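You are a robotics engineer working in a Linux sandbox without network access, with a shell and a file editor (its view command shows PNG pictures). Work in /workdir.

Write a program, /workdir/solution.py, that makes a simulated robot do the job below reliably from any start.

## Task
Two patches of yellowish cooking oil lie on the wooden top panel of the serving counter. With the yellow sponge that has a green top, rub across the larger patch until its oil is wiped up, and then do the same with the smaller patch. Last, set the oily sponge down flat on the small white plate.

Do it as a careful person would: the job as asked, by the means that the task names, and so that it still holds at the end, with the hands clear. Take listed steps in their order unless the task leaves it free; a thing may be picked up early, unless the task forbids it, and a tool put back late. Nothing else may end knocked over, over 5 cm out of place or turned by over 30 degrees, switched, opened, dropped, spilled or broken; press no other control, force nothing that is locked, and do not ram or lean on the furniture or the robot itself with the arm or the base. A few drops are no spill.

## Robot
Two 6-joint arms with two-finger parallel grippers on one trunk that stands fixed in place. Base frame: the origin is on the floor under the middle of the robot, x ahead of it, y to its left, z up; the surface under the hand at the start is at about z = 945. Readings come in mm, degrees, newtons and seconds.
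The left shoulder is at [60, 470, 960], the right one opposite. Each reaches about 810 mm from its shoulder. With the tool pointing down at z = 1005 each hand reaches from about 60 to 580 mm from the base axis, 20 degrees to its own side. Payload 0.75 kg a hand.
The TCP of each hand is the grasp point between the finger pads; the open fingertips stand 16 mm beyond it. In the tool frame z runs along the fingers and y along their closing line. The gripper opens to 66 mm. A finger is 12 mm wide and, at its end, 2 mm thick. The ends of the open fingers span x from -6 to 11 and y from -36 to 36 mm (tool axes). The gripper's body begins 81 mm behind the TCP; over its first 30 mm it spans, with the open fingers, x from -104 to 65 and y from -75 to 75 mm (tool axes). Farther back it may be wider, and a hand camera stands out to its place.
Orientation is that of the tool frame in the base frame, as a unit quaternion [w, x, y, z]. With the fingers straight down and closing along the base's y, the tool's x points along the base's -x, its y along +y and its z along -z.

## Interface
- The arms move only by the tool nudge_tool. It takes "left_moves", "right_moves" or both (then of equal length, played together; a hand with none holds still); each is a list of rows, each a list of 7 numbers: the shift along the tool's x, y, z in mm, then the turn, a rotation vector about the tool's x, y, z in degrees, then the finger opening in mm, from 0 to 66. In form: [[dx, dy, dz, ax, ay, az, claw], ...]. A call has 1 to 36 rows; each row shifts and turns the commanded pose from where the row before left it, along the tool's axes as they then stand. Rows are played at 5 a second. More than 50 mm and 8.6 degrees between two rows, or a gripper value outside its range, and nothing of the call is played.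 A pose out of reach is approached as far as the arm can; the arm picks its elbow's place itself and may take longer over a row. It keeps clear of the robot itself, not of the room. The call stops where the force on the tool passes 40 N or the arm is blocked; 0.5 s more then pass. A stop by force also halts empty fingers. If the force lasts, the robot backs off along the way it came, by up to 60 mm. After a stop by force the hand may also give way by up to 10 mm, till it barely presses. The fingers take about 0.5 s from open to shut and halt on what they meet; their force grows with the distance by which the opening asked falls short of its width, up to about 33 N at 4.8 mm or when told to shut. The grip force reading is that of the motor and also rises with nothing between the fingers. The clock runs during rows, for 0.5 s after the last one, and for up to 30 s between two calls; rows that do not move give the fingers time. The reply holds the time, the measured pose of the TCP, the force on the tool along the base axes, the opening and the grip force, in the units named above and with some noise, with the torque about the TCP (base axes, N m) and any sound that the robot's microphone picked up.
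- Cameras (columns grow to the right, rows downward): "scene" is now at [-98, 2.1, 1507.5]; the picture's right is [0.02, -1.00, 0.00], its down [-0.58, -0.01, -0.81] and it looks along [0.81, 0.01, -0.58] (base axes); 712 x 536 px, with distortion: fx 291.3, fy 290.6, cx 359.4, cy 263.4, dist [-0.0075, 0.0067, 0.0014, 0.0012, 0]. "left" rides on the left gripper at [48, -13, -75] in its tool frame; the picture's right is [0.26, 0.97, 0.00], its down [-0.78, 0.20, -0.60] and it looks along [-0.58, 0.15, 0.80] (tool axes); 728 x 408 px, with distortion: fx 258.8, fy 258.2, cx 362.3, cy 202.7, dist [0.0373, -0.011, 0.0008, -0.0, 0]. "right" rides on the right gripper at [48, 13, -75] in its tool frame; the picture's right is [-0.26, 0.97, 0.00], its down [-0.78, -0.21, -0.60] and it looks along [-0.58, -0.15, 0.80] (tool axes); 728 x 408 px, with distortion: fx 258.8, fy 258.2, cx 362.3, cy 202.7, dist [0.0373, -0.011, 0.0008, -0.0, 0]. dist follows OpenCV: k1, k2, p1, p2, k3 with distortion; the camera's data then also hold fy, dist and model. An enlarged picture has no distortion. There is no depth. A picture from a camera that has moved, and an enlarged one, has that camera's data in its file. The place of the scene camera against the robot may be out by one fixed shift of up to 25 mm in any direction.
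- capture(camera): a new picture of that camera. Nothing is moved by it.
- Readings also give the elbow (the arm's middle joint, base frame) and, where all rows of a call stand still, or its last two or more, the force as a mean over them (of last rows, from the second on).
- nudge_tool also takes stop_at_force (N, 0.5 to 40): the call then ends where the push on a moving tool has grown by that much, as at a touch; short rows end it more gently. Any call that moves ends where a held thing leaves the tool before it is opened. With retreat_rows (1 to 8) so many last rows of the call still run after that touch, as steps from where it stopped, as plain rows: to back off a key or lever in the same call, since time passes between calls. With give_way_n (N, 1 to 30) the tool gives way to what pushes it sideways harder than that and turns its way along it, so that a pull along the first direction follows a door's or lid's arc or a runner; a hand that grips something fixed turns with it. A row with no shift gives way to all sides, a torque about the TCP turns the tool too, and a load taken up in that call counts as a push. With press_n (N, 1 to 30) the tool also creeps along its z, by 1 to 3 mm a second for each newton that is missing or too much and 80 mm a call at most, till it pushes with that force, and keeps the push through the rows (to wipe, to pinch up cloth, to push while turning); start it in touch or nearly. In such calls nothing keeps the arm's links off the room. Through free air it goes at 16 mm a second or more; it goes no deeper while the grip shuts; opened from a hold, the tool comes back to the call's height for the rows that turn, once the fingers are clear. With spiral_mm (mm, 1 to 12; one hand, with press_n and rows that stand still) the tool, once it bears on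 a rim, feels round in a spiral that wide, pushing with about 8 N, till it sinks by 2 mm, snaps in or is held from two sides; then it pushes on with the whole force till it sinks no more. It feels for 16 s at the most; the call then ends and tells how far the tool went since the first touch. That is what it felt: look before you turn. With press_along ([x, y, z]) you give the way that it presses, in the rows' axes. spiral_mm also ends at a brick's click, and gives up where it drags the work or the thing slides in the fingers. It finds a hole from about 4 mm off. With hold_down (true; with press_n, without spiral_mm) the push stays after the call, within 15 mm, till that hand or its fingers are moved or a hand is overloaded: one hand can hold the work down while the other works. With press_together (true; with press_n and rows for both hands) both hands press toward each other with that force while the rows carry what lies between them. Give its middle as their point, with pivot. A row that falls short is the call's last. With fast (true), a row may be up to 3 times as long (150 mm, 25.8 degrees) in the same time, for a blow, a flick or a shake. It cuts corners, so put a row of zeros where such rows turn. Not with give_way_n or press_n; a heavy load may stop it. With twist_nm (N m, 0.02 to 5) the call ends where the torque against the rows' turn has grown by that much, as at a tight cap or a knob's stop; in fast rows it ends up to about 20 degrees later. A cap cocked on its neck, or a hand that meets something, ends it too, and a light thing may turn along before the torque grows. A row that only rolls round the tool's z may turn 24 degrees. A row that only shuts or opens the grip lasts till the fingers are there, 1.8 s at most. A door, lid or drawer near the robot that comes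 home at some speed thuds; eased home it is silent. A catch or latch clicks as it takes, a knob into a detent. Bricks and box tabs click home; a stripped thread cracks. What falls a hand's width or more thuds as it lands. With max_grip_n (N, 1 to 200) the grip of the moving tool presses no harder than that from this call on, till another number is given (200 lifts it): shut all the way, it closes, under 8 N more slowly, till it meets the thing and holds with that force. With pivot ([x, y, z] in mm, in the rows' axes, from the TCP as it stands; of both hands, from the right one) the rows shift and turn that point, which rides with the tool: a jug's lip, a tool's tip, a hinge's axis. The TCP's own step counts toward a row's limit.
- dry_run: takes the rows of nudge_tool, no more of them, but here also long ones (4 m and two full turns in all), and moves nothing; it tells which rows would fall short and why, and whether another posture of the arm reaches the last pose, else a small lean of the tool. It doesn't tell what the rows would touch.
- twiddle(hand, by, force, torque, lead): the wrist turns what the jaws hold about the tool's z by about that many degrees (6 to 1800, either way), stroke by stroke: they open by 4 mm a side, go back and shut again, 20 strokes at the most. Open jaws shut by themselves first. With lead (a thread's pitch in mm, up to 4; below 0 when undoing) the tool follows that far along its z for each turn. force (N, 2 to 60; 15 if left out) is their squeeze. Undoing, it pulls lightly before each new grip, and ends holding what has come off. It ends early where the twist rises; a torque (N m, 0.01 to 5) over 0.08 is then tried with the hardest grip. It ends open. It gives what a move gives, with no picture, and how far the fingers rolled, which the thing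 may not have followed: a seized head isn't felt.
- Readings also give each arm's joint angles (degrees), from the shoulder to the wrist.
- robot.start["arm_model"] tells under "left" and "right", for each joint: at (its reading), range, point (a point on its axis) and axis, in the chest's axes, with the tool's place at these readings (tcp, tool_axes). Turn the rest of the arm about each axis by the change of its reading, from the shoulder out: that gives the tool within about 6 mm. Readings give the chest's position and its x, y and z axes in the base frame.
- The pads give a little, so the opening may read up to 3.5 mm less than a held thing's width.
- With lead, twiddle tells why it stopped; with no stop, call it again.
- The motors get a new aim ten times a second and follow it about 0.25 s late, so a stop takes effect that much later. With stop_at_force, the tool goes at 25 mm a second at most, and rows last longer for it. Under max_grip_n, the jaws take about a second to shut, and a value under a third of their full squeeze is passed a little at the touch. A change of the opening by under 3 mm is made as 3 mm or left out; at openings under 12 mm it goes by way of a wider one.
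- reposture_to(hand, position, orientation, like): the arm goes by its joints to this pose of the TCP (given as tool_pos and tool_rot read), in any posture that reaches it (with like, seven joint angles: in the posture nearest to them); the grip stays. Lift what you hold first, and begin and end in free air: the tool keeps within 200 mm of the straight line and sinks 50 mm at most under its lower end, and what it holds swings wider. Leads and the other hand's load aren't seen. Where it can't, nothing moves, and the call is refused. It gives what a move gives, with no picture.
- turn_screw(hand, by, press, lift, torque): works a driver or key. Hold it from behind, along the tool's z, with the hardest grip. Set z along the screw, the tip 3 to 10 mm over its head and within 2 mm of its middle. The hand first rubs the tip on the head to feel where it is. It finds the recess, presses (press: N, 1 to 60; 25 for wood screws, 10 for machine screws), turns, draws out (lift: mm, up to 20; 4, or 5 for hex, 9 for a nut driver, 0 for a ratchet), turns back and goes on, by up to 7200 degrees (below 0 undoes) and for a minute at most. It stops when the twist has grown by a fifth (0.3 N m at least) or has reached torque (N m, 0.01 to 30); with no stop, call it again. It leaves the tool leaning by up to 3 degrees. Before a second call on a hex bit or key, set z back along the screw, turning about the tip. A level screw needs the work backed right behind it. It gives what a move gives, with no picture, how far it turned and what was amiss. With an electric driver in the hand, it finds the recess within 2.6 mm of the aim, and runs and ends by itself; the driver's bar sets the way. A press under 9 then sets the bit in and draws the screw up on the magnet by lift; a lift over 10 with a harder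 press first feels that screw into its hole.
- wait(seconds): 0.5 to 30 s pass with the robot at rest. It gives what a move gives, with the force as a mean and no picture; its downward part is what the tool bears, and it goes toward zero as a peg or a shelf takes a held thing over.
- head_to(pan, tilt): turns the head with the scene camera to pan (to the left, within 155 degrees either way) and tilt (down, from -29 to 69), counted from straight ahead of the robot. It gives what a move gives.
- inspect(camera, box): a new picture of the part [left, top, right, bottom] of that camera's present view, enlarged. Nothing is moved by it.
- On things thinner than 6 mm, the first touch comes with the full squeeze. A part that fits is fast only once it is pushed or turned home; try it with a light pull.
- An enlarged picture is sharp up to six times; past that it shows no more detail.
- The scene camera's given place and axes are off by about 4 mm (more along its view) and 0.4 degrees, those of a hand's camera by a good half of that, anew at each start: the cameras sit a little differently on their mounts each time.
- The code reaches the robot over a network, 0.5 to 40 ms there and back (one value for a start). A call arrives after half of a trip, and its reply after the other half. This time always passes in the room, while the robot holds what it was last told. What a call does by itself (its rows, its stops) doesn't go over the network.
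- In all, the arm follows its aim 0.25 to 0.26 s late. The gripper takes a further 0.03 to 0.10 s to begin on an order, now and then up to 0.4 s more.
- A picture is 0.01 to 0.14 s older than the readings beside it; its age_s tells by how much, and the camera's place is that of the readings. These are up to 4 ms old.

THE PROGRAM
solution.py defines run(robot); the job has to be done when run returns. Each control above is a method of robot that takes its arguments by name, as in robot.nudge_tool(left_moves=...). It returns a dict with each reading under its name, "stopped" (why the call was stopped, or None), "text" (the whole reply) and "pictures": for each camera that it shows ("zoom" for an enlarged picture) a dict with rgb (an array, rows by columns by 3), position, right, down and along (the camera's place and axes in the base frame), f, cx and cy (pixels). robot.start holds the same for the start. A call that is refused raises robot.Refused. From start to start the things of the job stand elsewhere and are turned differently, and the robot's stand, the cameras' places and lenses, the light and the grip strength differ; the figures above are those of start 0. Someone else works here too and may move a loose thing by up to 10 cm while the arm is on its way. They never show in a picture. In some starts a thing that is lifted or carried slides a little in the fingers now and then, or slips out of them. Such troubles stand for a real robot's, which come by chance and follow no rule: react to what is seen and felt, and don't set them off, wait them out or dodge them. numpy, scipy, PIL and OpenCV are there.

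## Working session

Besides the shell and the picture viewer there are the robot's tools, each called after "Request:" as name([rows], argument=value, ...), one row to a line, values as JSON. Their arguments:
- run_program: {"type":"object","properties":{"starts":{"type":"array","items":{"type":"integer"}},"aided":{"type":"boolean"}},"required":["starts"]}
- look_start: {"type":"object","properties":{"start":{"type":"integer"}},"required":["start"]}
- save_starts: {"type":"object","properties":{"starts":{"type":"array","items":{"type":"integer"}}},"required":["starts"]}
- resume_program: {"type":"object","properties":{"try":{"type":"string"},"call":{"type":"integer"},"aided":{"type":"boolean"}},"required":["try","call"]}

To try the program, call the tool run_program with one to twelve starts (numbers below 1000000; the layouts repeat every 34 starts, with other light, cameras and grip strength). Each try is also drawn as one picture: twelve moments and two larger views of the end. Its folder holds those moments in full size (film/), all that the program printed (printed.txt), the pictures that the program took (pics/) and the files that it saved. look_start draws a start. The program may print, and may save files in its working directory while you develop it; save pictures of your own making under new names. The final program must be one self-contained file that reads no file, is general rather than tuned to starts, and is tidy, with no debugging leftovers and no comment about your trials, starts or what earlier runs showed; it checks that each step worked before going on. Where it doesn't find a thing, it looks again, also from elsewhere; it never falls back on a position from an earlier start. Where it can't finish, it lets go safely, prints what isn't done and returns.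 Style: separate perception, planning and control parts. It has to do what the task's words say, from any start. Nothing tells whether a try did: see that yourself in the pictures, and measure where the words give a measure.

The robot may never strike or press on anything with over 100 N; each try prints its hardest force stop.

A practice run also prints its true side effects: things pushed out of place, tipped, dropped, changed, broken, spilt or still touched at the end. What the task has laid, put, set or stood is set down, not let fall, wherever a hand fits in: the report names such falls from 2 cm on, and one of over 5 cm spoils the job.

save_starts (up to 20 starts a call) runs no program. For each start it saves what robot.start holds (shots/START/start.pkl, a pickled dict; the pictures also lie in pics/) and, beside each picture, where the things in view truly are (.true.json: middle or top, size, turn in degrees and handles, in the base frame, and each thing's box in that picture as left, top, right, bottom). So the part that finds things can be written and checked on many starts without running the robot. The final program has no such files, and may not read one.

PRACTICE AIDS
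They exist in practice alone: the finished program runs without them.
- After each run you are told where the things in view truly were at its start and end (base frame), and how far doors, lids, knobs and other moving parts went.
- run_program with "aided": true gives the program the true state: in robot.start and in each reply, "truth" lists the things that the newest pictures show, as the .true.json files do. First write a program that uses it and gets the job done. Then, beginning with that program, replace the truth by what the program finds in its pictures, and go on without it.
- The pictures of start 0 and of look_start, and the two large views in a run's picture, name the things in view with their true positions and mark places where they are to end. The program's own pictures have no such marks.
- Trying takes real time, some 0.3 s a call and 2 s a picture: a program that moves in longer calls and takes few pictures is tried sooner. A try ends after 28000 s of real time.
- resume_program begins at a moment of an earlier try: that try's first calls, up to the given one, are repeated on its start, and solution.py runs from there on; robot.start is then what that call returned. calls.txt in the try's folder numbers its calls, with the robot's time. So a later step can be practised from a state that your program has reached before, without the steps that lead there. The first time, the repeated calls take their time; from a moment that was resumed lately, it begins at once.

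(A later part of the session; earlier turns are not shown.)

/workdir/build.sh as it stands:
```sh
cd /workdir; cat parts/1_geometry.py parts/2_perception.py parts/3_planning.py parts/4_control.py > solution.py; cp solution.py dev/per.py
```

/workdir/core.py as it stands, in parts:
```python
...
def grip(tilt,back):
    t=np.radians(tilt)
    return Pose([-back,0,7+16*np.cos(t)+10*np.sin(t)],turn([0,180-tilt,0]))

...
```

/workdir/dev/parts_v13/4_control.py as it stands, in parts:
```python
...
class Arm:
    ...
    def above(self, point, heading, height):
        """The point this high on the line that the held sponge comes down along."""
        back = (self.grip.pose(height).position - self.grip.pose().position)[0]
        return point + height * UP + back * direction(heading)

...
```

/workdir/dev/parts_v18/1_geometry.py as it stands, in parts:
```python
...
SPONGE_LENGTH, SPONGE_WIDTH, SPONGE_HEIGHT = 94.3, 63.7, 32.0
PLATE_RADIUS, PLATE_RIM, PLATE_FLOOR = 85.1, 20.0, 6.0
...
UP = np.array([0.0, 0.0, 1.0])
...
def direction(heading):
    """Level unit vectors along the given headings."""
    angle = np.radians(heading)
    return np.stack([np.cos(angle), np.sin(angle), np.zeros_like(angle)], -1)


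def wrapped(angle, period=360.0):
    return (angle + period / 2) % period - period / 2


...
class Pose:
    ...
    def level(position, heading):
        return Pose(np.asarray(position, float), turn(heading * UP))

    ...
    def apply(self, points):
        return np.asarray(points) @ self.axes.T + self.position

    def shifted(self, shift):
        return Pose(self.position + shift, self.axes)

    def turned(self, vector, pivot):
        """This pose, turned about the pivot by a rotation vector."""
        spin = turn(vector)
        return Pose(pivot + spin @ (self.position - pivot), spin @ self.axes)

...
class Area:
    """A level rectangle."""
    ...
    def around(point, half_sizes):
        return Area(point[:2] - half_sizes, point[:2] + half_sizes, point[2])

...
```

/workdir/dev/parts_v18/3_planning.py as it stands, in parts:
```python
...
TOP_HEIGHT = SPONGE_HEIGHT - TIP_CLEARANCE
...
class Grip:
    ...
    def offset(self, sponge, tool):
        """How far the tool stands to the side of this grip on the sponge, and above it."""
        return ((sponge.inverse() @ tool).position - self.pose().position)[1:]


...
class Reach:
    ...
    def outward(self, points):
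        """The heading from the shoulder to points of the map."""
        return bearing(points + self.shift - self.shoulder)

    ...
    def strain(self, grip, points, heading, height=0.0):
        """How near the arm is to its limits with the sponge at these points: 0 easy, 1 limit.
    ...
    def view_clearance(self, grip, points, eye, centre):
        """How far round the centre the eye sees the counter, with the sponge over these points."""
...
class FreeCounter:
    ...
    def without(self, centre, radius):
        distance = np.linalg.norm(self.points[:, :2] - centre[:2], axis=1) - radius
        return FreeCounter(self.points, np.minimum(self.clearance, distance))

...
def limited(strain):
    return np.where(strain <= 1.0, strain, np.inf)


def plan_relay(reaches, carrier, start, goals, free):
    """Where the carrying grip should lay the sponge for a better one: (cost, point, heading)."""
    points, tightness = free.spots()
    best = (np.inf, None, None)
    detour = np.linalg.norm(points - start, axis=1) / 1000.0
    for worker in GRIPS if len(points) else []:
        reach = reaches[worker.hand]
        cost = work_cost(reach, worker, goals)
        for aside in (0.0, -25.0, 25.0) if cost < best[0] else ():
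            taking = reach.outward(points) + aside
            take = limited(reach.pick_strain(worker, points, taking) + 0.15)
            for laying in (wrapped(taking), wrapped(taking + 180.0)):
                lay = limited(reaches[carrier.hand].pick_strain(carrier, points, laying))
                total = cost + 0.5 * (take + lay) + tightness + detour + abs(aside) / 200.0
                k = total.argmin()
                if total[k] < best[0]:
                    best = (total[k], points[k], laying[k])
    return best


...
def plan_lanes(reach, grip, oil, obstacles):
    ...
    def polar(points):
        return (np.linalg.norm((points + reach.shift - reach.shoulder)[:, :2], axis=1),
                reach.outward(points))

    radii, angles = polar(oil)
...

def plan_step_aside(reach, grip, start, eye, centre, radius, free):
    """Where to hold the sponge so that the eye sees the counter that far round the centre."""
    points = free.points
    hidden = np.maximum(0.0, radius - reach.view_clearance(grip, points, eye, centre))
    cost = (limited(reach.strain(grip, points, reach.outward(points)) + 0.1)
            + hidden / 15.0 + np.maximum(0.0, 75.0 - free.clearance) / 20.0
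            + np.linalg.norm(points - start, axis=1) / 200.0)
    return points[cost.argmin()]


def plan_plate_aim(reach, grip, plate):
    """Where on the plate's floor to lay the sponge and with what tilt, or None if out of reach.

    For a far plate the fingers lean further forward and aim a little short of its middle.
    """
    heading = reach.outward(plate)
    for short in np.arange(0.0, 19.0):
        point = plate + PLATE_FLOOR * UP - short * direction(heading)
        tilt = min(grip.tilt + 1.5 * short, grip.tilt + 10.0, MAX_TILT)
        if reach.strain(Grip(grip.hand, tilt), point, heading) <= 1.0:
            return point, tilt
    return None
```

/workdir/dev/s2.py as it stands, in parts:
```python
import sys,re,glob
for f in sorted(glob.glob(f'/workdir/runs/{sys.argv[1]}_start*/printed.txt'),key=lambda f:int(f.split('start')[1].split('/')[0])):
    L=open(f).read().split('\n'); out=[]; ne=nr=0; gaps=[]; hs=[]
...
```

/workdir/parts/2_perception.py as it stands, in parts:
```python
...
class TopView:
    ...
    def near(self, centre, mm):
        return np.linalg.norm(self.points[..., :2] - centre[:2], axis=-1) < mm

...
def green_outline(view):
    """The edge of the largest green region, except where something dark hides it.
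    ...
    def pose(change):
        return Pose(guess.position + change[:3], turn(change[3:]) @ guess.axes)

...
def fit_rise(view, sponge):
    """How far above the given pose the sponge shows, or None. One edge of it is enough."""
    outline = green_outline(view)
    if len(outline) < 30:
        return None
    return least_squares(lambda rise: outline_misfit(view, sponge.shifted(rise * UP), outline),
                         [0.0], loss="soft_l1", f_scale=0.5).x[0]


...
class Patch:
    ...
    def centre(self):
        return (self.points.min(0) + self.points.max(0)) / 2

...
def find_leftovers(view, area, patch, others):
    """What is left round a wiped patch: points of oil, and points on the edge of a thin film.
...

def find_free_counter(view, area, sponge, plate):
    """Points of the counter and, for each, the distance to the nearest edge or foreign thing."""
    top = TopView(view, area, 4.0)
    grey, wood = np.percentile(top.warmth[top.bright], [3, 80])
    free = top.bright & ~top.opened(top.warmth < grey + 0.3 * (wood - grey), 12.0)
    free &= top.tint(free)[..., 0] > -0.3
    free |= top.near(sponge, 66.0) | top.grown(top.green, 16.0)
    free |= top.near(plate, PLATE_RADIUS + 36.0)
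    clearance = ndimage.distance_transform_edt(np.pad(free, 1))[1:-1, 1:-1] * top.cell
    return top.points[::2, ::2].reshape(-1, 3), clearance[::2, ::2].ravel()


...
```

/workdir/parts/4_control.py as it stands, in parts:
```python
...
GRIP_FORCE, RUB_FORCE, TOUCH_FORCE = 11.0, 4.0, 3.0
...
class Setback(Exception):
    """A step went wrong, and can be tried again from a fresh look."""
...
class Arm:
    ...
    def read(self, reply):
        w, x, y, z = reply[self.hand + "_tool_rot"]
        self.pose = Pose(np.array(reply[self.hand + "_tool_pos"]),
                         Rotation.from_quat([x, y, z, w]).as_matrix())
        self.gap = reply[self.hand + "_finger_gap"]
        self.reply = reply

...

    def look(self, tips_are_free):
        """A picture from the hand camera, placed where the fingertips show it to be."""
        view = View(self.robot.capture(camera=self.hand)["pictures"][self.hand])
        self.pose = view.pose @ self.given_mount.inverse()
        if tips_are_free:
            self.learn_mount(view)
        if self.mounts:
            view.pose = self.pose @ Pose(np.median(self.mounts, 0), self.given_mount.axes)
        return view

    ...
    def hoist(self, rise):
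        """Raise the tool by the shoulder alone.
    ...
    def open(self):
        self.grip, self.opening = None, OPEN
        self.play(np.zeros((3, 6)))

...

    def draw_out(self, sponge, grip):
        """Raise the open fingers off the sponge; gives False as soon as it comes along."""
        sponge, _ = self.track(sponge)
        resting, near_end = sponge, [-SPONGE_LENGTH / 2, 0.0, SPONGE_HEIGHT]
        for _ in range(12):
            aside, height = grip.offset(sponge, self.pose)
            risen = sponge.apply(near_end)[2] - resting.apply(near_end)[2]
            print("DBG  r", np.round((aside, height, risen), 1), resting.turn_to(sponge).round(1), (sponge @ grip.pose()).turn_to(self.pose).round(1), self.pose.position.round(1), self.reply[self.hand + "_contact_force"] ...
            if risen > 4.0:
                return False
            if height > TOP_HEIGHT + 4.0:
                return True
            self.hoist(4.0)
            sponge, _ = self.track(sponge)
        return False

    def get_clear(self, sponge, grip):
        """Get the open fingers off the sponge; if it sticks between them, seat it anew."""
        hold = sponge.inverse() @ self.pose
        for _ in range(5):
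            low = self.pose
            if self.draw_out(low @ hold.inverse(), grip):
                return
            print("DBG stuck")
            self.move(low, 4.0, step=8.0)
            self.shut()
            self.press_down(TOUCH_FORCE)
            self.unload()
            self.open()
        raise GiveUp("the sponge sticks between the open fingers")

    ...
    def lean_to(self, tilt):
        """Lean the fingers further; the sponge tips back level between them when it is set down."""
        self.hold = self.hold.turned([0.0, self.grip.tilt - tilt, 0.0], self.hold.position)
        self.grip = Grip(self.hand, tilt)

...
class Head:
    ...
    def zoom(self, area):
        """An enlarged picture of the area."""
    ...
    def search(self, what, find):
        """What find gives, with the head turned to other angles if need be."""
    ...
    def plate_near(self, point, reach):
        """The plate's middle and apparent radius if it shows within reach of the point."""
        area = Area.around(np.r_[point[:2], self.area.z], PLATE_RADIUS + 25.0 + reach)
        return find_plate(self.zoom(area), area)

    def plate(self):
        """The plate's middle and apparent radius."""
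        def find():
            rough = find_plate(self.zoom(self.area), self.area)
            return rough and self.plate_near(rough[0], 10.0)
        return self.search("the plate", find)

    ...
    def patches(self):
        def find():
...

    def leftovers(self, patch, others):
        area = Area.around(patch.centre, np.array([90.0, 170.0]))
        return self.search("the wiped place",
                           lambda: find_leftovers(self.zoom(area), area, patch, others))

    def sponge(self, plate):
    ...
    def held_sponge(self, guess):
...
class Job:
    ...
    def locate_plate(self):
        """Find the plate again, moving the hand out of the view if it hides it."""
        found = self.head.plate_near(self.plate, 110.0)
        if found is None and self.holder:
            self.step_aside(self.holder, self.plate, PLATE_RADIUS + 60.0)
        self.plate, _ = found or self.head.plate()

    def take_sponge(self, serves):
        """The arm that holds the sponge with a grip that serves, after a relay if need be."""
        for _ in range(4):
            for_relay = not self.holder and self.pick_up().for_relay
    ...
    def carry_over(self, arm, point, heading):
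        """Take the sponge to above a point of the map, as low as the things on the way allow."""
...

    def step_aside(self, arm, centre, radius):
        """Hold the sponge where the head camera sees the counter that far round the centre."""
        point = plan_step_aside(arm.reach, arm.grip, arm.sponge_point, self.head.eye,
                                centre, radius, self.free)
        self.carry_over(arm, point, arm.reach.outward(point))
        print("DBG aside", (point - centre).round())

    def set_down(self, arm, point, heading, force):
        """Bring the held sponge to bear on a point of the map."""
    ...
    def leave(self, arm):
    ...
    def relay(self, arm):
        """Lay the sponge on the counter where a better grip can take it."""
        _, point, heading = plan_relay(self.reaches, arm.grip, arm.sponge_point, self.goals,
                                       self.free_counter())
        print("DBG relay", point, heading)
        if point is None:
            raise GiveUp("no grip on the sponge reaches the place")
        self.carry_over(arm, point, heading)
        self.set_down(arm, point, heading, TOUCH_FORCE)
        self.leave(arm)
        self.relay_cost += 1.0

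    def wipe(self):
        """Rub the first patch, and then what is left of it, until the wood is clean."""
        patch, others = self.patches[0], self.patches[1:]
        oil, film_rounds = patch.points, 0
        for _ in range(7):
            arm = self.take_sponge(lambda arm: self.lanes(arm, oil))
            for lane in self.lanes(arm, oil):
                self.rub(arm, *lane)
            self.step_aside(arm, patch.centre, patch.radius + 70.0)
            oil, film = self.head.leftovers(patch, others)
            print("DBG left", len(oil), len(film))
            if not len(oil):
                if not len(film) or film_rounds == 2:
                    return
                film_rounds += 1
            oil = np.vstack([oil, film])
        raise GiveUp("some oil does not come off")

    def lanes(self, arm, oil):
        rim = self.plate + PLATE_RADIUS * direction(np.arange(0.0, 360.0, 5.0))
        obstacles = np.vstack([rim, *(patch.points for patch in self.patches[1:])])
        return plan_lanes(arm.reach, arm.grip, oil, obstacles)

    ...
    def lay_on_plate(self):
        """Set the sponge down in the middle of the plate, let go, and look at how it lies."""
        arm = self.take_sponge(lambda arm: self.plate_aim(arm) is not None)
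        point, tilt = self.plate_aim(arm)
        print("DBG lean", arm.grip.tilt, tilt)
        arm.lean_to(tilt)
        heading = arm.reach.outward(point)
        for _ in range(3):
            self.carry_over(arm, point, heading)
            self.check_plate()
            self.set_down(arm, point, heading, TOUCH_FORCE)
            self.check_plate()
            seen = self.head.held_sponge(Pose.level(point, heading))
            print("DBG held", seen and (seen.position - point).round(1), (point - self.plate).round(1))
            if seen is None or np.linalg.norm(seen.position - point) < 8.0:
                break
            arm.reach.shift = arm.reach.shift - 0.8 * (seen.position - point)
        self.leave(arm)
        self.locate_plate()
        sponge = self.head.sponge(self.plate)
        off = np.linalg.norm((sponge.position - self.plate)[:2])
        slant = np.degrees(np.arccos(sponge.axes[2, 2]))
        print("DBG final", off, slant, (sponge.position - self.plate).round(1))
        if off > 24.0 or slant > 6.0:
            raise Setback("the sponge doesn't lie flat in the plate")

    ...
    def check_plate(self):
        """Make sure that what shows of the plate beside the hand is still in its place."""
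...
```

View /workdir/dev/v.png

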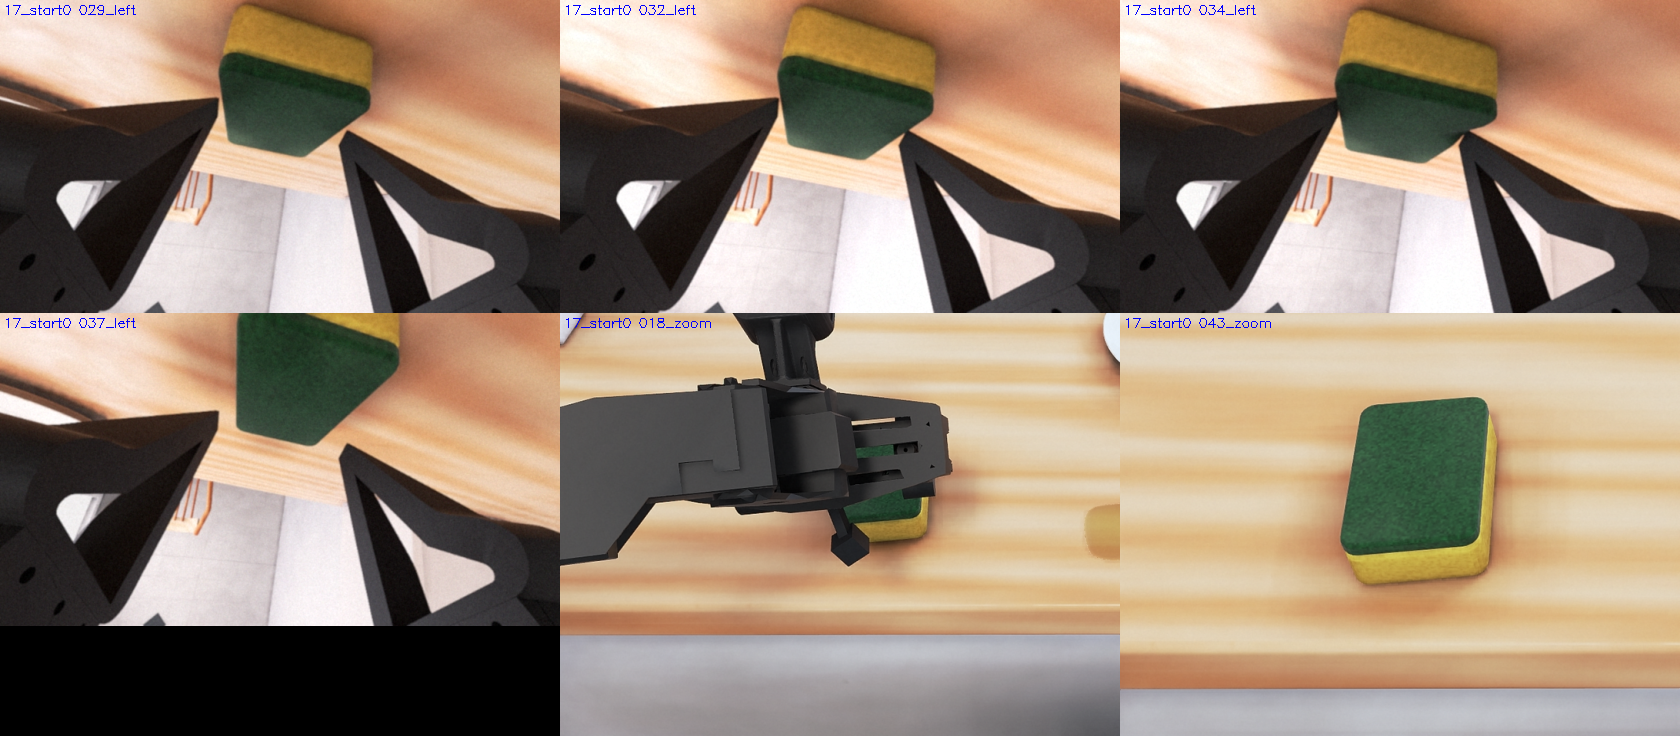

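```bash
cd /workdir; python3 - <<'E'
p='parts/4_control.py'; s=open(p).read()
a=s.index('    def draw_out(self'); b=s.index('    def get_clear(self')
s=s[:a]+'''    def draw_out(self, sponge, grip):
        """Raise the open fingers off the sponge; gives False as soon as it comes along."""
        sponge = sponge.shifted(fit_rise(self.look(), sponge) * UP)
        for _ in range(12):
            self.hoist(4.0)
            risen = fit_rise(self.look(), sponge)
            print("DBG  r", np.round((*grip.offset(sponge, self.pose), risen), 1), self.pose.position.round(1), [(t["centre"], t["top_z"]) for t in self.reply.get("truth", []) if t["name"] == "sponge"])
            if risen > 5.0:
                return False
            if grip.offset(sponge, self.pose)[1] > TOP_HEIGHT + 4.0:
                return True
        return False

'''+s[b:]
s=s.replace("def look(self, tips_are_free):","def look(self, tips_are_free=False):")
s=s.replace('''    def leftovers(self, patch, others):
        area = Area.around(patch.centre, np.array([90.0, 170.0]))
        return self.search("the wiped place",
                           lambda: find_leftovers(self.zoom(area), area, patch, others))
''','''    def leftovers(self, patch, others):
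        area = Area.around(patch.centre, np.array([90.0, 170.0]))
        return find_leftovers(self.zoom(area), area, patch, others)
''')
s=s.replace('''    def step_aside(self, arm, centre, radius):
        """Hold the sponge where the head camera sees the counter that far round the centre."""
        point = plan_step_aside(arm.reach, arm.grip, arm.sponge_point, self.head.eye,
                                centre, radius, self.free)
        self.carry_over(arm, point, arm.reach.outward(point))
        print("DBG aside", (point - centre).round())
''','''    def step_aside(self, arm, centre, radius):
        """Hold the sponge in one place after another that should leave this circle in view."""
        for point in plan_steps_aside(arm.reach, arm.grip, arm.sponge_point, self.head.eye,
                                      centre, radius, self.free):
            self.carry_over(arm, point, arm.reach.outward(point))
            print("DBG aside", (point - centre).round())
            yield
''')
s=s.replace('''        if found is None and self.holder:
            self.step_aside(self.holder, self.plate, PLATE_RADIUS + 60.0)
        self.plate, _ = found or self.head.plate()
''','''        if found is None and self.holder:
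            for _ in self.step_aside(self.holder, self.plate, PLATE_RADIUS + 60.0):
                found = self.head.plate_near(self.plate, 110.0)
                if found:
                    break
        self.plate, _ = found or self.head.plate()
''')
s=s.replace('''        patch, others = self.patches[0], self.patches[1:]
        oil, film_rounds = patch.points, 0
''','''        oil, film_rounds = self.patches[0].points, 0
''')
s=s.replace('''            self.step_aside(arm, patch.centre, patch.radius + 70.0)
            oil, film = self.head.leftovers(patch, others)
            print("DBG left", len(oil), len(film))
''','''            oil, film = self.leftovers(arm)
''')
s=s.replace('''    def lanes(self, arm, oil):''','''    def leftovers(self, arm):
        """The oil and film left of the first patch. What moves with the arm is only its shadow."""
        patch, *others = self.patches
        earlier = None
        for _ in self.step_aside(arm, patch.centre, patch.radius + 70.0):
            found = self.head.leftovers(patch, others)
            print("DBG left", found and [len(points) for points in found])
            if found and earlier:
                return map(common_points, found, earlier)
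            if found and not any(map(len, found)):
                return found
            earlier = found or earlier
        if earlier:
            return earlier
        raise Setback("the wiped place is hidden")

    def lanes(self, arm, oil):''')
a=s.index('        print("DBG lean"'); b=s.index('        self.leave(arm)\n        self.locate_plate()')
s=s[:a]+'''        print("DBG lean", arm.grip.tilt, tilt)
        heading = arm.reach.outward(point)
        expected = pitched_sponge(point, heading, (tilt - arm.grip.tilt) / 2)
        arm.lean_to(tilt)
        for _ in range(3):
            self.carry_over(arm, point, heading)
            self.check_plate()
            self.set_down(arm, point, heading, TOUCH_FORCE)
            self.check_plate()
            seen = self.head.held_sponge(expected)
            print("DBG held", seen and (seen.position - expected.position).round(1), (point - self.plate).round(1))
            if seen is None or min(level_distance(seen.position, place)
                                   for place in (point, self.plate)) < 8.0:
                break
            arm.reach.shift = arm.reach.shift - 0.8 * (seen.position - expected.position)
'''+s[b:]
s=s.replace("off = np.linalg.norm((sponge.position - self.plate)[:2])","off = level_distance(sponge.position, self.plate)")
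s=s.replace('''"""Lean the fingers further; the sponge tips back level between them when it is set down."""''','''"""Lean the fingers further. The sponge tips half way back as it is set down."""''')
open(p,'w').write(s)

p='parts/3_planning.py'; s=open(p).read()
a=s.index('def plan_step_aside'); b=s.index('def plan_plate_aim')
s=s[:a]+'''def plan_steps_aside(reach, grip, start, eye, centre, radius, free):
    """Places well apart to hold the sponge in, with the eye seeing that far round the centre."""
    points = free.points
    hidden = np.maximum(0.0, radius - reach.view_clearance(grip, points, eye, centre))
    cost = (limited(reach.strain(grip, points, reach.outward(points)) + 0.1)
            + hidden / 15.0 + np.maximum(0.0, 75.0 - free.clearance) / 20.0
            + level_distance(points, start) / 200.0)
    places = []
    while len(places) < 4 and np.isfinite(cost.min()):
        places.append(points[cost.argmin()])
        cost[level_distance(points, places[-1]) < 90.0] = np.inf
    return places


'''+s[b:]
s=s.replace("distance = np.linalg.norm(self.points[:, :2] - centre[:2], axis=1) - radius\n        return FreeCounter(self.points, np.minimum(self.clearance, distance))",
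 "distance = level_distance(self.points, centre) - radius\n        return FreeCounter(self.points, np.minimum(self.clearance, distance))")
s=s.replace("detour = np.linalg.norm(points - start, axis=1) / 1000.0","detour = level_distance(points, start) / 1000.0")
s=s.replace('''        return (np.linalg.norm((points + reach.shift - reach.shoulder)[:, :2], axis=1),
                reach.outward(points))
''','''        return level_distance(points + reach.shift, reach.shoulder), reach.outward(points)
''')
s+='''

def pitched_sponge(point, heading, pitch):
    """The pose of a sponge over the point that rests on its near end."""
    near_end = point - SPONGE_LENGTH / 2 * direction(heading)
    return Pose.level(point, heading).turned(pitch * direction(heading - 90.0), near_end)

'''
open(p,'w').write(s)

p='parts/1_geometry.py'; s=open(p).read()
s=s.replace('''def wrapped(''','''def level_distance(points, other):
    """How far points lie from another, as seen from above."""
    return np.linalg.norm(points[..., :2] - other[:2], axis=-1)


def wrapped(''')
open(p,'w').write(s)

p='parts/2_perception.py'; s=open(p).read()
s=s.replace("return np.linalg.norm(self.points[..., :2] - centre[:2], axis=-1) < mm","return level_distance(self.points, centre) < mm")
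s=s.replace('''    """How far above the given pose the sponge shows, or None. One edge of it is enough."""
    outline = green_outline(view)
    if len(outline) < 30:
        return None
''','''    """How far above the given pose the sponge shows, if it does. One edge of it is enough."""
    outline = green_outline(view)
    if len(outline) < 30:
        return 0.0
''')
s=s.replace('''def find_free_counter(''','''def common_points(points, others):
    """Those of the points that have one of the others close by."""
    return points[cKDTree(others).query(points)[0] < 4.0]


def find_free_counter(''')
open(p,'w').write(s)
E
sh build.sh; python3 -c "
import numpy as np, solution as s
e=np.empty((0,3)); a=np.random.rand(5,3)
print(s.common_points(e,e).shape,s.common_points(a,e).shape,s.common_points(e,a).shape,s.common_points(a,a).shape)
p=s.pitched_sponge(np.array([700.,0,951]),30.,3.); print(p.apply([[47,0,0],[-47,0,0]]))
"; grep -n "step_aside" dev/t5.py; tail -c 300 parts/3_planning.py | cat -A | tail -5; head -3 parts/4_control.py
```

```text
(0, 3) (0, 3) (0, 3) (5, 3)
[[740.59145132  23.43548535 955.92743028]
 [659.29662799 -23.50010278 951.00785039]]
20:        a=plan_step_aside(r,g,c if rad<140 else small,eye,c,rad,f0); out.append((*(a-c)[:2].round().astype(int).tolist(),int(r.view_clearance(g,a[None],eye,c)[0])))
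def pitched_sponge(point, heading, pitch):$
    """The pose of a sponge over the point that rests on its near end."""$
    near_end = point - SPONGE_LENGTH / 2 * direction(heading)$
    return Pose.level(point, heading).turned(pitch * direction(heading - 90.0), near_end)$
$
# ---------------------------------------------------------------------------------------
# Control
# ---------------------------------------------------------------------------------------
```

Request:
run_program(starts=[102,103,104,105,106,107,108,109,110,111,112,113])

```text
start 102: the program ran to its end; ended at 214 s after 148 calls; force stops 0; side effects: none; picture: runs/019_start102/film.png
truly, at the start (base frame, mm): sponge middle [356.0, 199.0, 961.0]; small tea plate middle [543.0, -51.0, 955.0], turned -113.0 degrees; nail brush middle [500.0, -300.0, 962.0], turned -90.0 degrees
truly, at the end (base frame, mm): sponge middle [548.0, -49.0, 967.0]; small tea plate middle [543.0, -51.0, 955.0], turned -113.0 degrees; nail brush middle [500.0, -300.0, 962.0], turned -90.0 degrees

start 103: the program ran to its end; ended at 268 s after 217 calls; force stops 0; side effects: none; picture: runs/019_start103/film.png
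truly, at the start (base frame, mm): sponge middle [394.0, 71.0, 961.0]; small tea plate middle [513.0, -249.0, 955.0], turned 110.0 degrees; nail brush middle [500.0, -450.0, 962.0], turned -90.0 degrees
truly, at the end (base frame, mm): sponge middle [511.0, -249.0, 967.0]; small tea plate middle [513.0, -249.0, 955.0], turned 110.0 degrees; nail brush middle [500.0, -450.0, 962.0], turned -90.0 degrees

start 104: the program ran to its end; ended at 261 s after 207 calls; force stops 0; side effects: none; picture: runs/019_start104/film.png
truly, at the start (base frame, mm): sponge middle [395.0, 138.0, 961.0]; small tea plate middle [565.0, 62.0, 955.0], turned 119.0 degrees; nail brush middle [550.0, -350.0, 962.0], turned -90.0 degrees
truly, at the end (base frame, mm): sponge middle [564.0, 65.0, 967.0]; small tea plate middle [565.0, 62.0, 955.0], turned 119.0 degrees; nail brush middle [550.0, -350.0, 962.0], turned -90.0 degrees

start 105: the program ran to its end; ended at 211 s after 155 calls; force stops 0; side effects: none; picture: runs/019_start105/film.png
truly, at the start (base frame, mm): sponge middle [303.0, 72.0, 961.0]; small tea plate middle [567.0, -206.0, 955.0], turned -88.0 degrees; nail brush middle [500.0, -400.0, 962.0], turned -90.0 degrees
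truly, at the end (base frame, mm): sponge middle [567.0, -206.0, 967.0]; small tea plate middle [567.0, -206.0, 955.0], turned -88.0 degrees; nail brush middle [500.0, -400.0, 962.0], turned -90.0 degrees

start 106: the program ran to its end; ended at 258 s after 203 calls; force stops 0; side effects: none; picture: runs/019_start106/film.png
truly, at the start (base frame, mm): sponge middle [460.0, -29.0, 961.0]; small tea plate middle [556.0, -229.0, 955.0], turned -112.0 degrees; nail brush middle [500.0, -500.0, 962.0], turned -90.0 degrees
truly, at the end (base frame, mm): sponge middle [560.0, -232.0, 967.0]; small tea plate middle [556.0, -229.0, 955.0], turned -112.0 degrees; nail brush middle [500.0, -500.0, 962.0], turned -90.0 degrees

start 107: the program ran to its end; ended at 206 s after 153 calls; force stops 0; side effects: none; picture: runs/019_start107/film.png
truly, at the start (base frame, mm): sponge middle [457.0, 244.0, 961.0]; small tea plate middle [586.0, 24.0, 955.0], turned 128.0 degrees; nail brush middle [550.0, -250.0, 962.0], turned -90.0 degrees
truly, at the end (base frame, mm): sponge middle [591.0, 25.0, 967.0]; small tea plate middle [586.0, 24.0, 955.0], turned 128.0 degrees; nail brush middle [550.0, -250.0, 962.0], turned -90.0 degrees

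start 108: the program ran to its end; ended at 220 s after 157 calls; force stops 0; side effects: none; picture: runs/019_start108/film.png
truly, at the start (base frame, mm): sponge middle [306.0, 124.0, 961.0]; small tea plate middle [593.0, -16.0, 955.0], turned -44.0 degrees; nail brush middle [500.0, -400.0, 962.0], turned -90.0 degrees
truly, at the end (base frame, mm): sponge middle [592.0, -11.0, 967.0]; small tea plate middle [593.0, -16.0, 955.0], turned -44.0 degrees; nail brush middle [500.0, -400.0, 962.0], turned -90.0 degrees

start 109: the program ran to its end; ended at 269 s after 199 calls; force stops 0; side effects: none; picture: runs/019_start109/film.png
truly, at the start (base frame, mm): sponge middle [479.0, 190.0, 961.0]; small tea plate middle [604.0, 16.0, 955.0], turned 16.0 degrees; nail brush middle [550.0, -350.0, 962.0], turned -90.0 degrees
truly, at the end (base frame, mm): sponge middle [605.0, 15.0, 967.0]; small tea plate middle [604.0, 16.0, 955.0], turned 16.0 degrees; nail brush middle [550.0, -350.0, 962.0], turned -90.0 degrees

start 110: the program ran to its end; ended at 188 s after 141 calls; force stops 0; side effects: none; picture: runs/019_start110/film.png
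truly, at the start (base frame, mm): sponge middle [381.0, -58.0, 961.0]; small tea plate middle [606.0, -241.0, 955.0], turned 128.0 degrees; nail brush middle [500.0, -500.0, 962.0], turned -90.0 degrees
truly, at the end (base frame, mm): sponge middle [609.0, -243.0, 967.0]; small tea plate middle [606.0, -241.0, 955.0], turned 128.0 degrees; nail brush middle [500.0, -500.0, 962.0], turned -90.0 degrees

start 111: the program ran to its end; ended at 214 s after 162 calls; force stops 0; side effects: none; picture: runs/019_start111/film.png
truly, at the start (base frame, mm): sponge middle [405.0, -24.0, 961.0]; small tea plate middle [592.0, -245.0, 955.0], turned -163.0 degrees; nail brush middle [550.0, -500.0, 962.0], turned -90.0 degrees
truly, at the end (base frame, mm): sponge middle [596.0, -247.0, 967.0]; small tea plate middle [592.0, -245.0, 955.0], turned -163.0 degrees; nail brush middle [550.0, -500.0, 962.0], turned -90.0 degrees

start 112: the program ran to its end; ended at 208 s after 147 calls; force stops 0; side effects: none; picture: runs/019_start112/film.png
truly, at the start (base frame, mm): sponge middle [394.0, -26.0, 961.0]; small tea plate middle [571.0, -264.0, 955.0], turned -73.0 degrees; nail brush middle [500.0, -500.0, 962.0], turned -90.0 degrees
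truly, at the end (base frame, mm): sponge middle [578.0, -263.0, 967.0]; small tea plate middle [571.0, -264.0, 955.0], turned -73.0 degrees; nail brush middle [500.0, -500.0, 962.0], turned -90.0 degrees

start 113: the program ran to its end; ended at 201 s after 140 calls; force stops 0; side effects: none; picture: runs/019_start113/film.png
truly, at the start (base frame, mm): sponge middle [391.0, 79.0, 961.0]; small tea plate middle [682.0, -154.0, 955.0], turned 178.0 degrees; nail brush middle [600.0, -400.0, 962.0], turned -90.0 degrees
truly, at the end (base frame, mm): sponge middle [683.0, -153.0, 967.0]; small tea plate middle [682.0, -154.0, 955.0], turned 178.0 degrees; nail brush middle [600.0, -400.0, 962.0], turned -90.0 degrees
```

```bash
cd /workdir/dev; python3 s2.py 019; cat > t23.py <<'E'
# before/after crops of the counter from the film's first and last moments
import sys,glob,cv2,numpy as np
ims=[]
for d in sorted(glob.glob(f'/workdir/runs/{sys.argv[1]}_start*'),key=lambda x:int(x.split('start')[-1])):
    z=sorted(glob.glob(d+'/pics/*_zoom.png'))
    a=cv2.imread(z[0]); b=cv2.imread(z[-2])
    row=[]
    for im in (a,b):
        h,w=im.shape[:2]; im=im[int(h*.15):int(h*.9),int(w*.12):int(w*.95)]
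        row.append(cv2.resize(im,(470,250)))
    r=np.hstack(row); cv2.putText(r,d.split('start')[-1],(4,18),0,.6,(255,0,0),2); ims.append(r)
while len(ims)%2: ims.append(ims[0]*0)
cv2.imwrite('/workdir/dev/v.png',np.vstack([np.hstack(ims[i:i+2]) for i in range(0,len(ims),2)]))
E
python3 t23.py 019
```

```text
start102 l45 l38 e5 ~ ~ ~ high carry left [0, 0] OK high carry ~ ~ ~ high carry left [0, 0] OK high carry high carry held [ 4.7 -0.6 0. ] [-2.1 2.2 6. ] r5 final 4 0.4 OK | h (-4, 0) gap (33.8, 33.8)
start103 l45R e8 r5 r10 e5 ~ ~ ~ high carry left [0, 0] OK high carry ~ ~ ~ left [8, 0] high carry left [0, 0] OK high carry held [-2.4 0.1 0. ] [0. 0. 6.] r5 final 4 0.7 OK | h (-13, -1) gap (32.5, 33.6)
start104 l50 l20R e5 r6 r45 e6 high carry ~ ~ high carry ~ high carry left [0, 0] OK high carry ~ ~ ~ left [0, 0] OK high carry held [3.4 7.5 0. ] [-2.7 -2.9 6. ] r4 final 3 0.9 OK | h (-2, 3) gap (33.3, 34.7)
start105 r30 e4 ~ ~ ~ left [0, 0] OK ~ ~ ~ high carry left [0, 0] OK high carry held [8.7 1.5 0. ] [0. 0. 6.] high carry held [-3.6 0.7 0. ] [0. 0. 6.] r6 final 1 0.8 OK | h (-4, -1) gap (31.9, 32.3)
start106 l38R e3 r6 r20 r10 e4 high carry ~ ~ high carry ~ high carry left [0, 0] OK high carry ~ ~ ~ high carry left [0, 0] OK high carry held [2.3 3.4 0. ] [0. 0. 6.] r6 final 4 1.1 OK | h (-3, 1) gap (30.7, 34.8)
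start107 l38 e4 ~ ~ ~ high carry left [0, 0] OK high carry ~ ~ ~ high carry left [0, 0] OK high carry <<trying again: the plate has been moved>> high carry held [7.7 2.5 0. ] [-0.8 0.6 6. ] r5 final 4 0.8 OK | h (1, 4) gap (32.9, 32.9)
start108 r38 r45 e8 high carry ~ high carry ~ high carry ~ high carry left [0, 0] OK ~ ~ ~ left [0, 0] OK high carry held [0.7 6.3 0. ] [0. 0. 6.] r5 final 5 0.6 OK | h (-2, -1) gap (34.8, 35.0)
start109 l30R e4 r5 r45 e5 high carry ~ ~ high carry ~ high carry left [0, 0] OK high carry ~ ~ ~ left [0, 0] OK high carry held [2.7 1.2 0. ] [-2.2 -2. 6. ] r4 final 1 1.0 OK | h (-17, 2) gap (32.6, 34.6)
start110 r20 e4 ~ ~ ~ left [0, 0] OK ~ ~ ~ left [0, 0] OK high carry held [ 2.5 -7. 0. ] [0. 0. 6.] r6 final 3 0.9 OK | h (0, 2) gap (33.1, 33.3)
start111 r30 e6 ~ ~ high carry ~ left [0, 0] OK ~ ~ ~ left [101, 0] left [0, 0] OK high carry held [-3.5 7.4 0. ] [0. 0. 6.] high carry held [ 6.9 -1.2 0. ] [0. 0. 6.] r6 final 4 1.0 OK | h (0, 2) gap (32.9, 32.9)
start112 r20 e4 ~ ~ high carry ~ high carry left [0, 0] OK ~ ~ ~ high carry left [0, 0] OK high carry held [ 5.6 -1.3 0. ] [0. 0. 6.] r8 final 6 0.9 OK | h (-6, -3) gap (32.7, 33.4)
start113 r38 e3 ~ ~ high carry ~ left [0, 0] OK ~ ~ ~ left [0, 0] OK high carry held [3. 1.8 0. ] [-0.9 -0.5 6. ] r5 final 1 0.8 OK | h (-1, 0) gap (33.5, 33.8)
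```

View /workdir/dev/v.png

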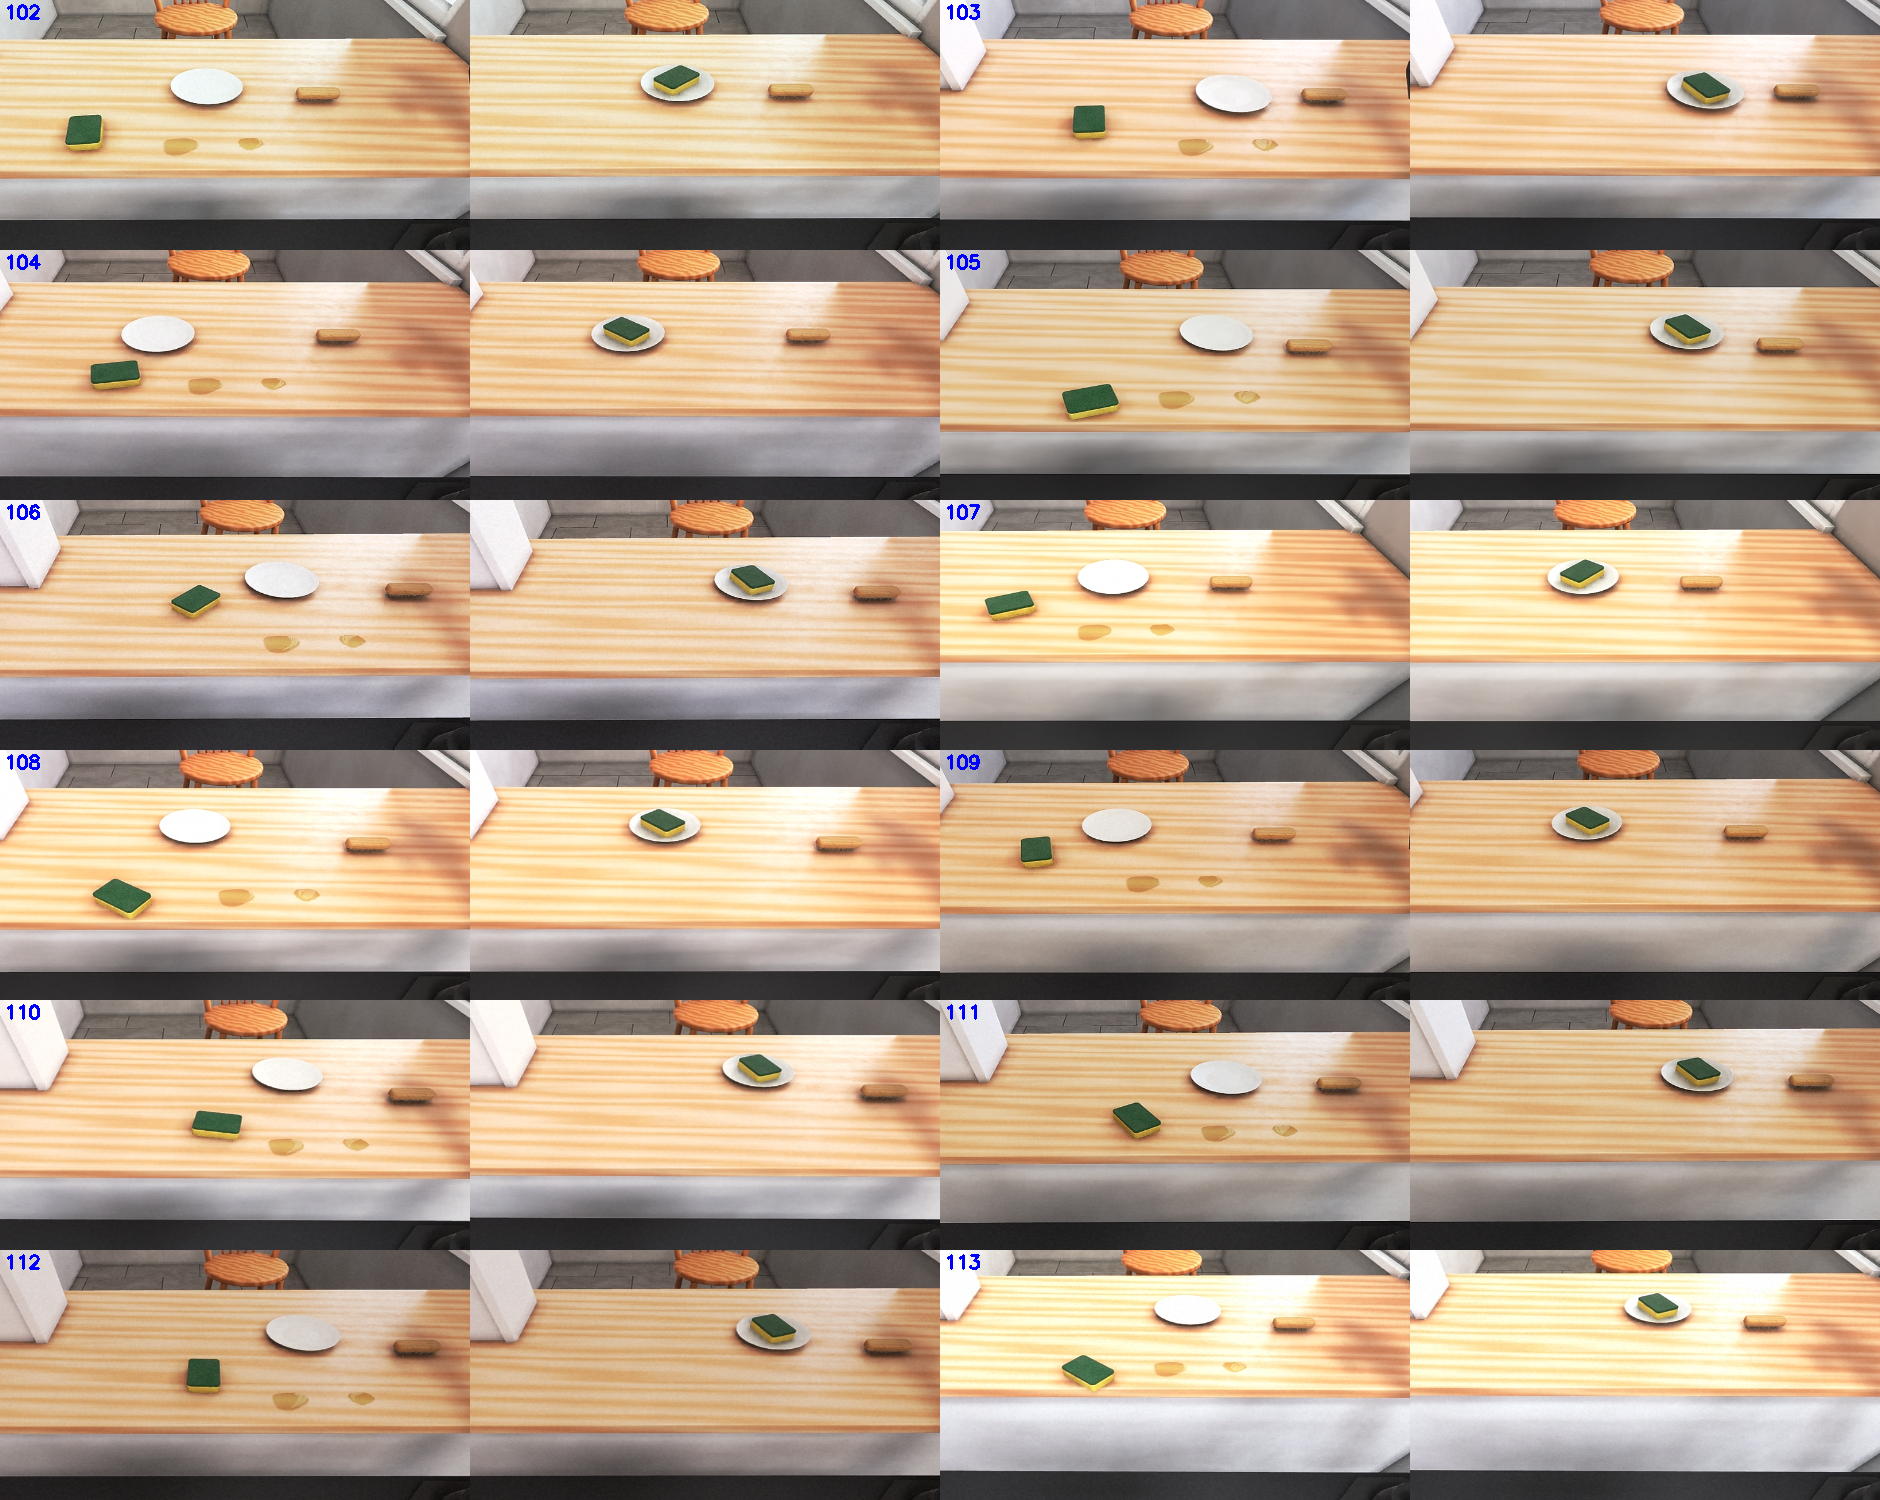

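Request:
run_program(starts=[114,115,116,117,118,119,120,121,122,123,124,125])

```text
start 114: the program ran to its end; ended at 201 s after 146 calls; force stops 0; side effects: none; picture: runs/020_start114/film.png
truly, at the start (base frame, mm): sponge middle [336.0, 260.0, 961.0]; small tea plate middle [578.0, 186.0, 955.0], turned 110.0 degrees; nail brush middle [500.0, -200.0, 962.0], turned -90.0 degrees
truly, at the end (base frame, mm): sponge middle [580.0, 186.0, 967.0]; small tea plate middle [578.0, 186.0, 955.0], turned 110.0 degrees; nail brush middle [500.0, -200.0, 962.0], turned -90.0 degrees

start 115: the program ran to its end; ended at 252 s after 212 calls; force stops 0; side effects: none; picture: runs/020_start115/film.png
truly, at the start (base frame, mm): sponge middle [373.0, 66.0, 961.0]; small tea plate middle [596.0, -177.0, 955.0], turned 45.0 degrees; nail brush middle [550.0, -500.0, 962.0], turned -90.0 degrees
truly, at the end (base frame, mm): sponge middle [598.0, -176.0, 967.0]; small tea plate middle [596.0, -177.0, 955.0], turned 45.0 degrees; nail brush middle [550.0, -500.0, 962.0], turned -90.0 degrees

start 116: the program ran to its end; ended at 282 s after 225 calls; force stops 0; side effects: none; picture: runs/020_start116/film.png
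truly, at the start (base frame, mm): sponge middle [388.0, 164.0, 961.0]; small tea plate middle [556.0, 15.0, 955.0], turned 88.0 degrees; nail brush middle [500.0, -400.0, 962.0], turned -90.0 degrees
truly, at the end (base frame, mm): sponge middle [558.0, 18.0, 967.0]; small tea plate middle [556.0, 15.0, 955.0], turned 88.0 degrees; nail brush middle [500.0, -400.0, 962.0], turned -90.0 degrees

start 117: the program ran to its end; ended at 222 s after 166 calls; force stops 0; side effects: none; picture: runs/020_start117/film.png
truly, at the start (base frame, mm): sponge middle [469.0, 272.0, 961.0]; small tea plate middle [644.0, -23.0, 955.0], turned -88.0 degrees; nail brush middle [650.0, -250.0, 962.0], turned -90.0 degrees
truly, at the end (base frame, mm): sponge middle [642.0, -16.0, 967.0]; small tea plate middle [644.0, -23.0, 955.0], turned -88.0 degrees

start 118: the program ran to its end; ended at 216 s after 157 calls; force stops 0; side effects: none; picture: runs/020_start118/film.png
truly, at the start (base frame, mm): sponge middle [404.0, 41.0, 961.0]; small tea plate middle [614.0, 5.0, 955.0], turned -131.0 degrees; nail brush middle [600.0, -400.0, 962.0], turned -90.0 degrees
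truly, at the end (base frame, mm): sponge middle [614.0, 1.0, 967.0]; small tea plate middle [614.0, 5.0, 955.0], turned -131.0 degrees; nail brush middle [600.0, -400.0, 962.0], turned -90.0 degrees

start 119: the program ran to its end; ended at 200 s after 143 calls; force stops 0; side effects: none; picture: runs/020_start119/film.png
truly, at the start (base frame, mm): sponge middle [306.0, 229.0, 961.0]; small tea plate middle [500.0, 71.0, 955.0], turned -156.0 degrees; nail brush middle [500.0, -300.0, 962.0], turned -90.0 degrees
truly, at the end (base frame, mm): sponge middle [496.0, 71.0, 967.0]; small tea plate middle [500.0, 71.0, 955.0], turned -156.0 degrees; nail brush middle [500.0, -300.0, 962.0], turned -90.0 degrees

start 120: the program ran to its end; ended at 235 s after 168 calls; force stops 0; side effects: none; picture: runs/020_start120/film.png
truly, at the start (base frame, mm): sponge middle [442.0, -41.0, 961.0]; small tea plate middle [544.0, -245.0, 955.0], turned 179.0 degrees; nail brush middle [550.0, -500.0, 962.0], turned -90.0 degrees
truly, at the end (base frame, mm): sponge middle [547.0, -250.0, 967.0]; small tea plate middle [544.0, -245.0, 955.0], turned 179.0 degrees; nail brush middle [550.0, -500.0, 962.0], turned -90.0 degrees

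start 121: the program ran to its end; ended at 233 s after 161 calls; force stops 0; side effects: none; picture: runs/020_start121/film.png
truly, at the start (base frame, mm): sponge middle [311.0, 168.0, 961.0]; small tea plate middle [543.0, -202.0, 955.0], turned -165.0 degrees; nail brush middle [500.0, -400.0, 962.0], turned -90.0 degrees
truly, at the end (base frame, mm): sponge middle [540.0, -201.0, 967.0]; small tea plate middle [543.0, -202.0, 955.0], turned -165.0 degrees; nail brush middle [500.0, -400.0, 962.0], turned -90.0 degrees

start 122: the program ran to its end; ended at 223 s after 170 calls; force stops 0; side effects: none; picture: runs/020_start122/film.png
truly, at the start (base frame, mm): sponge middle [347.0, 10.0, 961.0]; small tea plate middle [570.0, -167.0, 955.0], turned 105.0 degrees; nail brush middle [550.0, -450.0, 962.0], turned -90.0 degrees
truly, at the end (base frame, mm): sponge middle [569.0, -171.0, 967.0]; small tea plate middle [570.0, -167.0, 955.0], turned 105.0 degrees; nail brush middle [550.0, -450.0, 962.0], turned -90.0 degrees

start 123: the program ran to its end; ended at 196 s after 144 calls; force stops 0; side effects: none; picture: runs/020_start123/film.png
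truly, at the start (base frame, mm): sponge middle [300.0, 134.0, 961.0]; small tea plate middle [540.0, 31.0, 955.0], turned 19.0 degrees; nail brush middle [500.0, -300.0, 962.0], turned -90.0 degrees
truly, at the end (base frame, mm): sponge middle [541.0, 32.0, 967.0]; small tea plate middle [540.0, 31.0, 955.0], turned 19.0 degrees; nail brush middle [500.0, -300.0, 962.0], turned -90.0 degrees

start 124: the program ran to its end; ended at 246 s after 168 calls; force stops 0; side effects: none; picture: runs/020_start124/film.png
truly, at the start (base frame, mm): sponge middle [298.0, 247.0, 961.0]; small tea plate middle [558.0, 105.0, 955.0], turned -129.0 degrees; nail brush middle [500.0, -300.0, 962.0], turned -90.0 degrees
truly, at the end (base frame, mm): sponge middle [553.0, 106.0, 967.0]; small tea plate middle [558.0, 105.0, 955.0], turned -129.0 degrees; nail brush middle [500.0, -300.0, 962.0], turned -90.0 degrees

start 125: the program ran to its end; ended at 280 s after 229 calls; force stops 0; side effects: none; picture: runs/020_start125/film.png
truly, at the start (base frame, mm): sponge middle [556.0, 53.0, 961.0]; small tea plate middle [702.0, -114.0, 955.0], turned 171.0 degrees; nail brush middle [600.0, -400.0, 962.0], turned -90.0 degrees
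truly, at the end (base frame, mm): sponge middle [703.0, -118.0, 967.0]; small tea plate middle [702.0, -114.0, 955.0], turned 171.0 degrees; nail brush middle [600.0, -400.0, 962.0], turned -90.0 degrees
```

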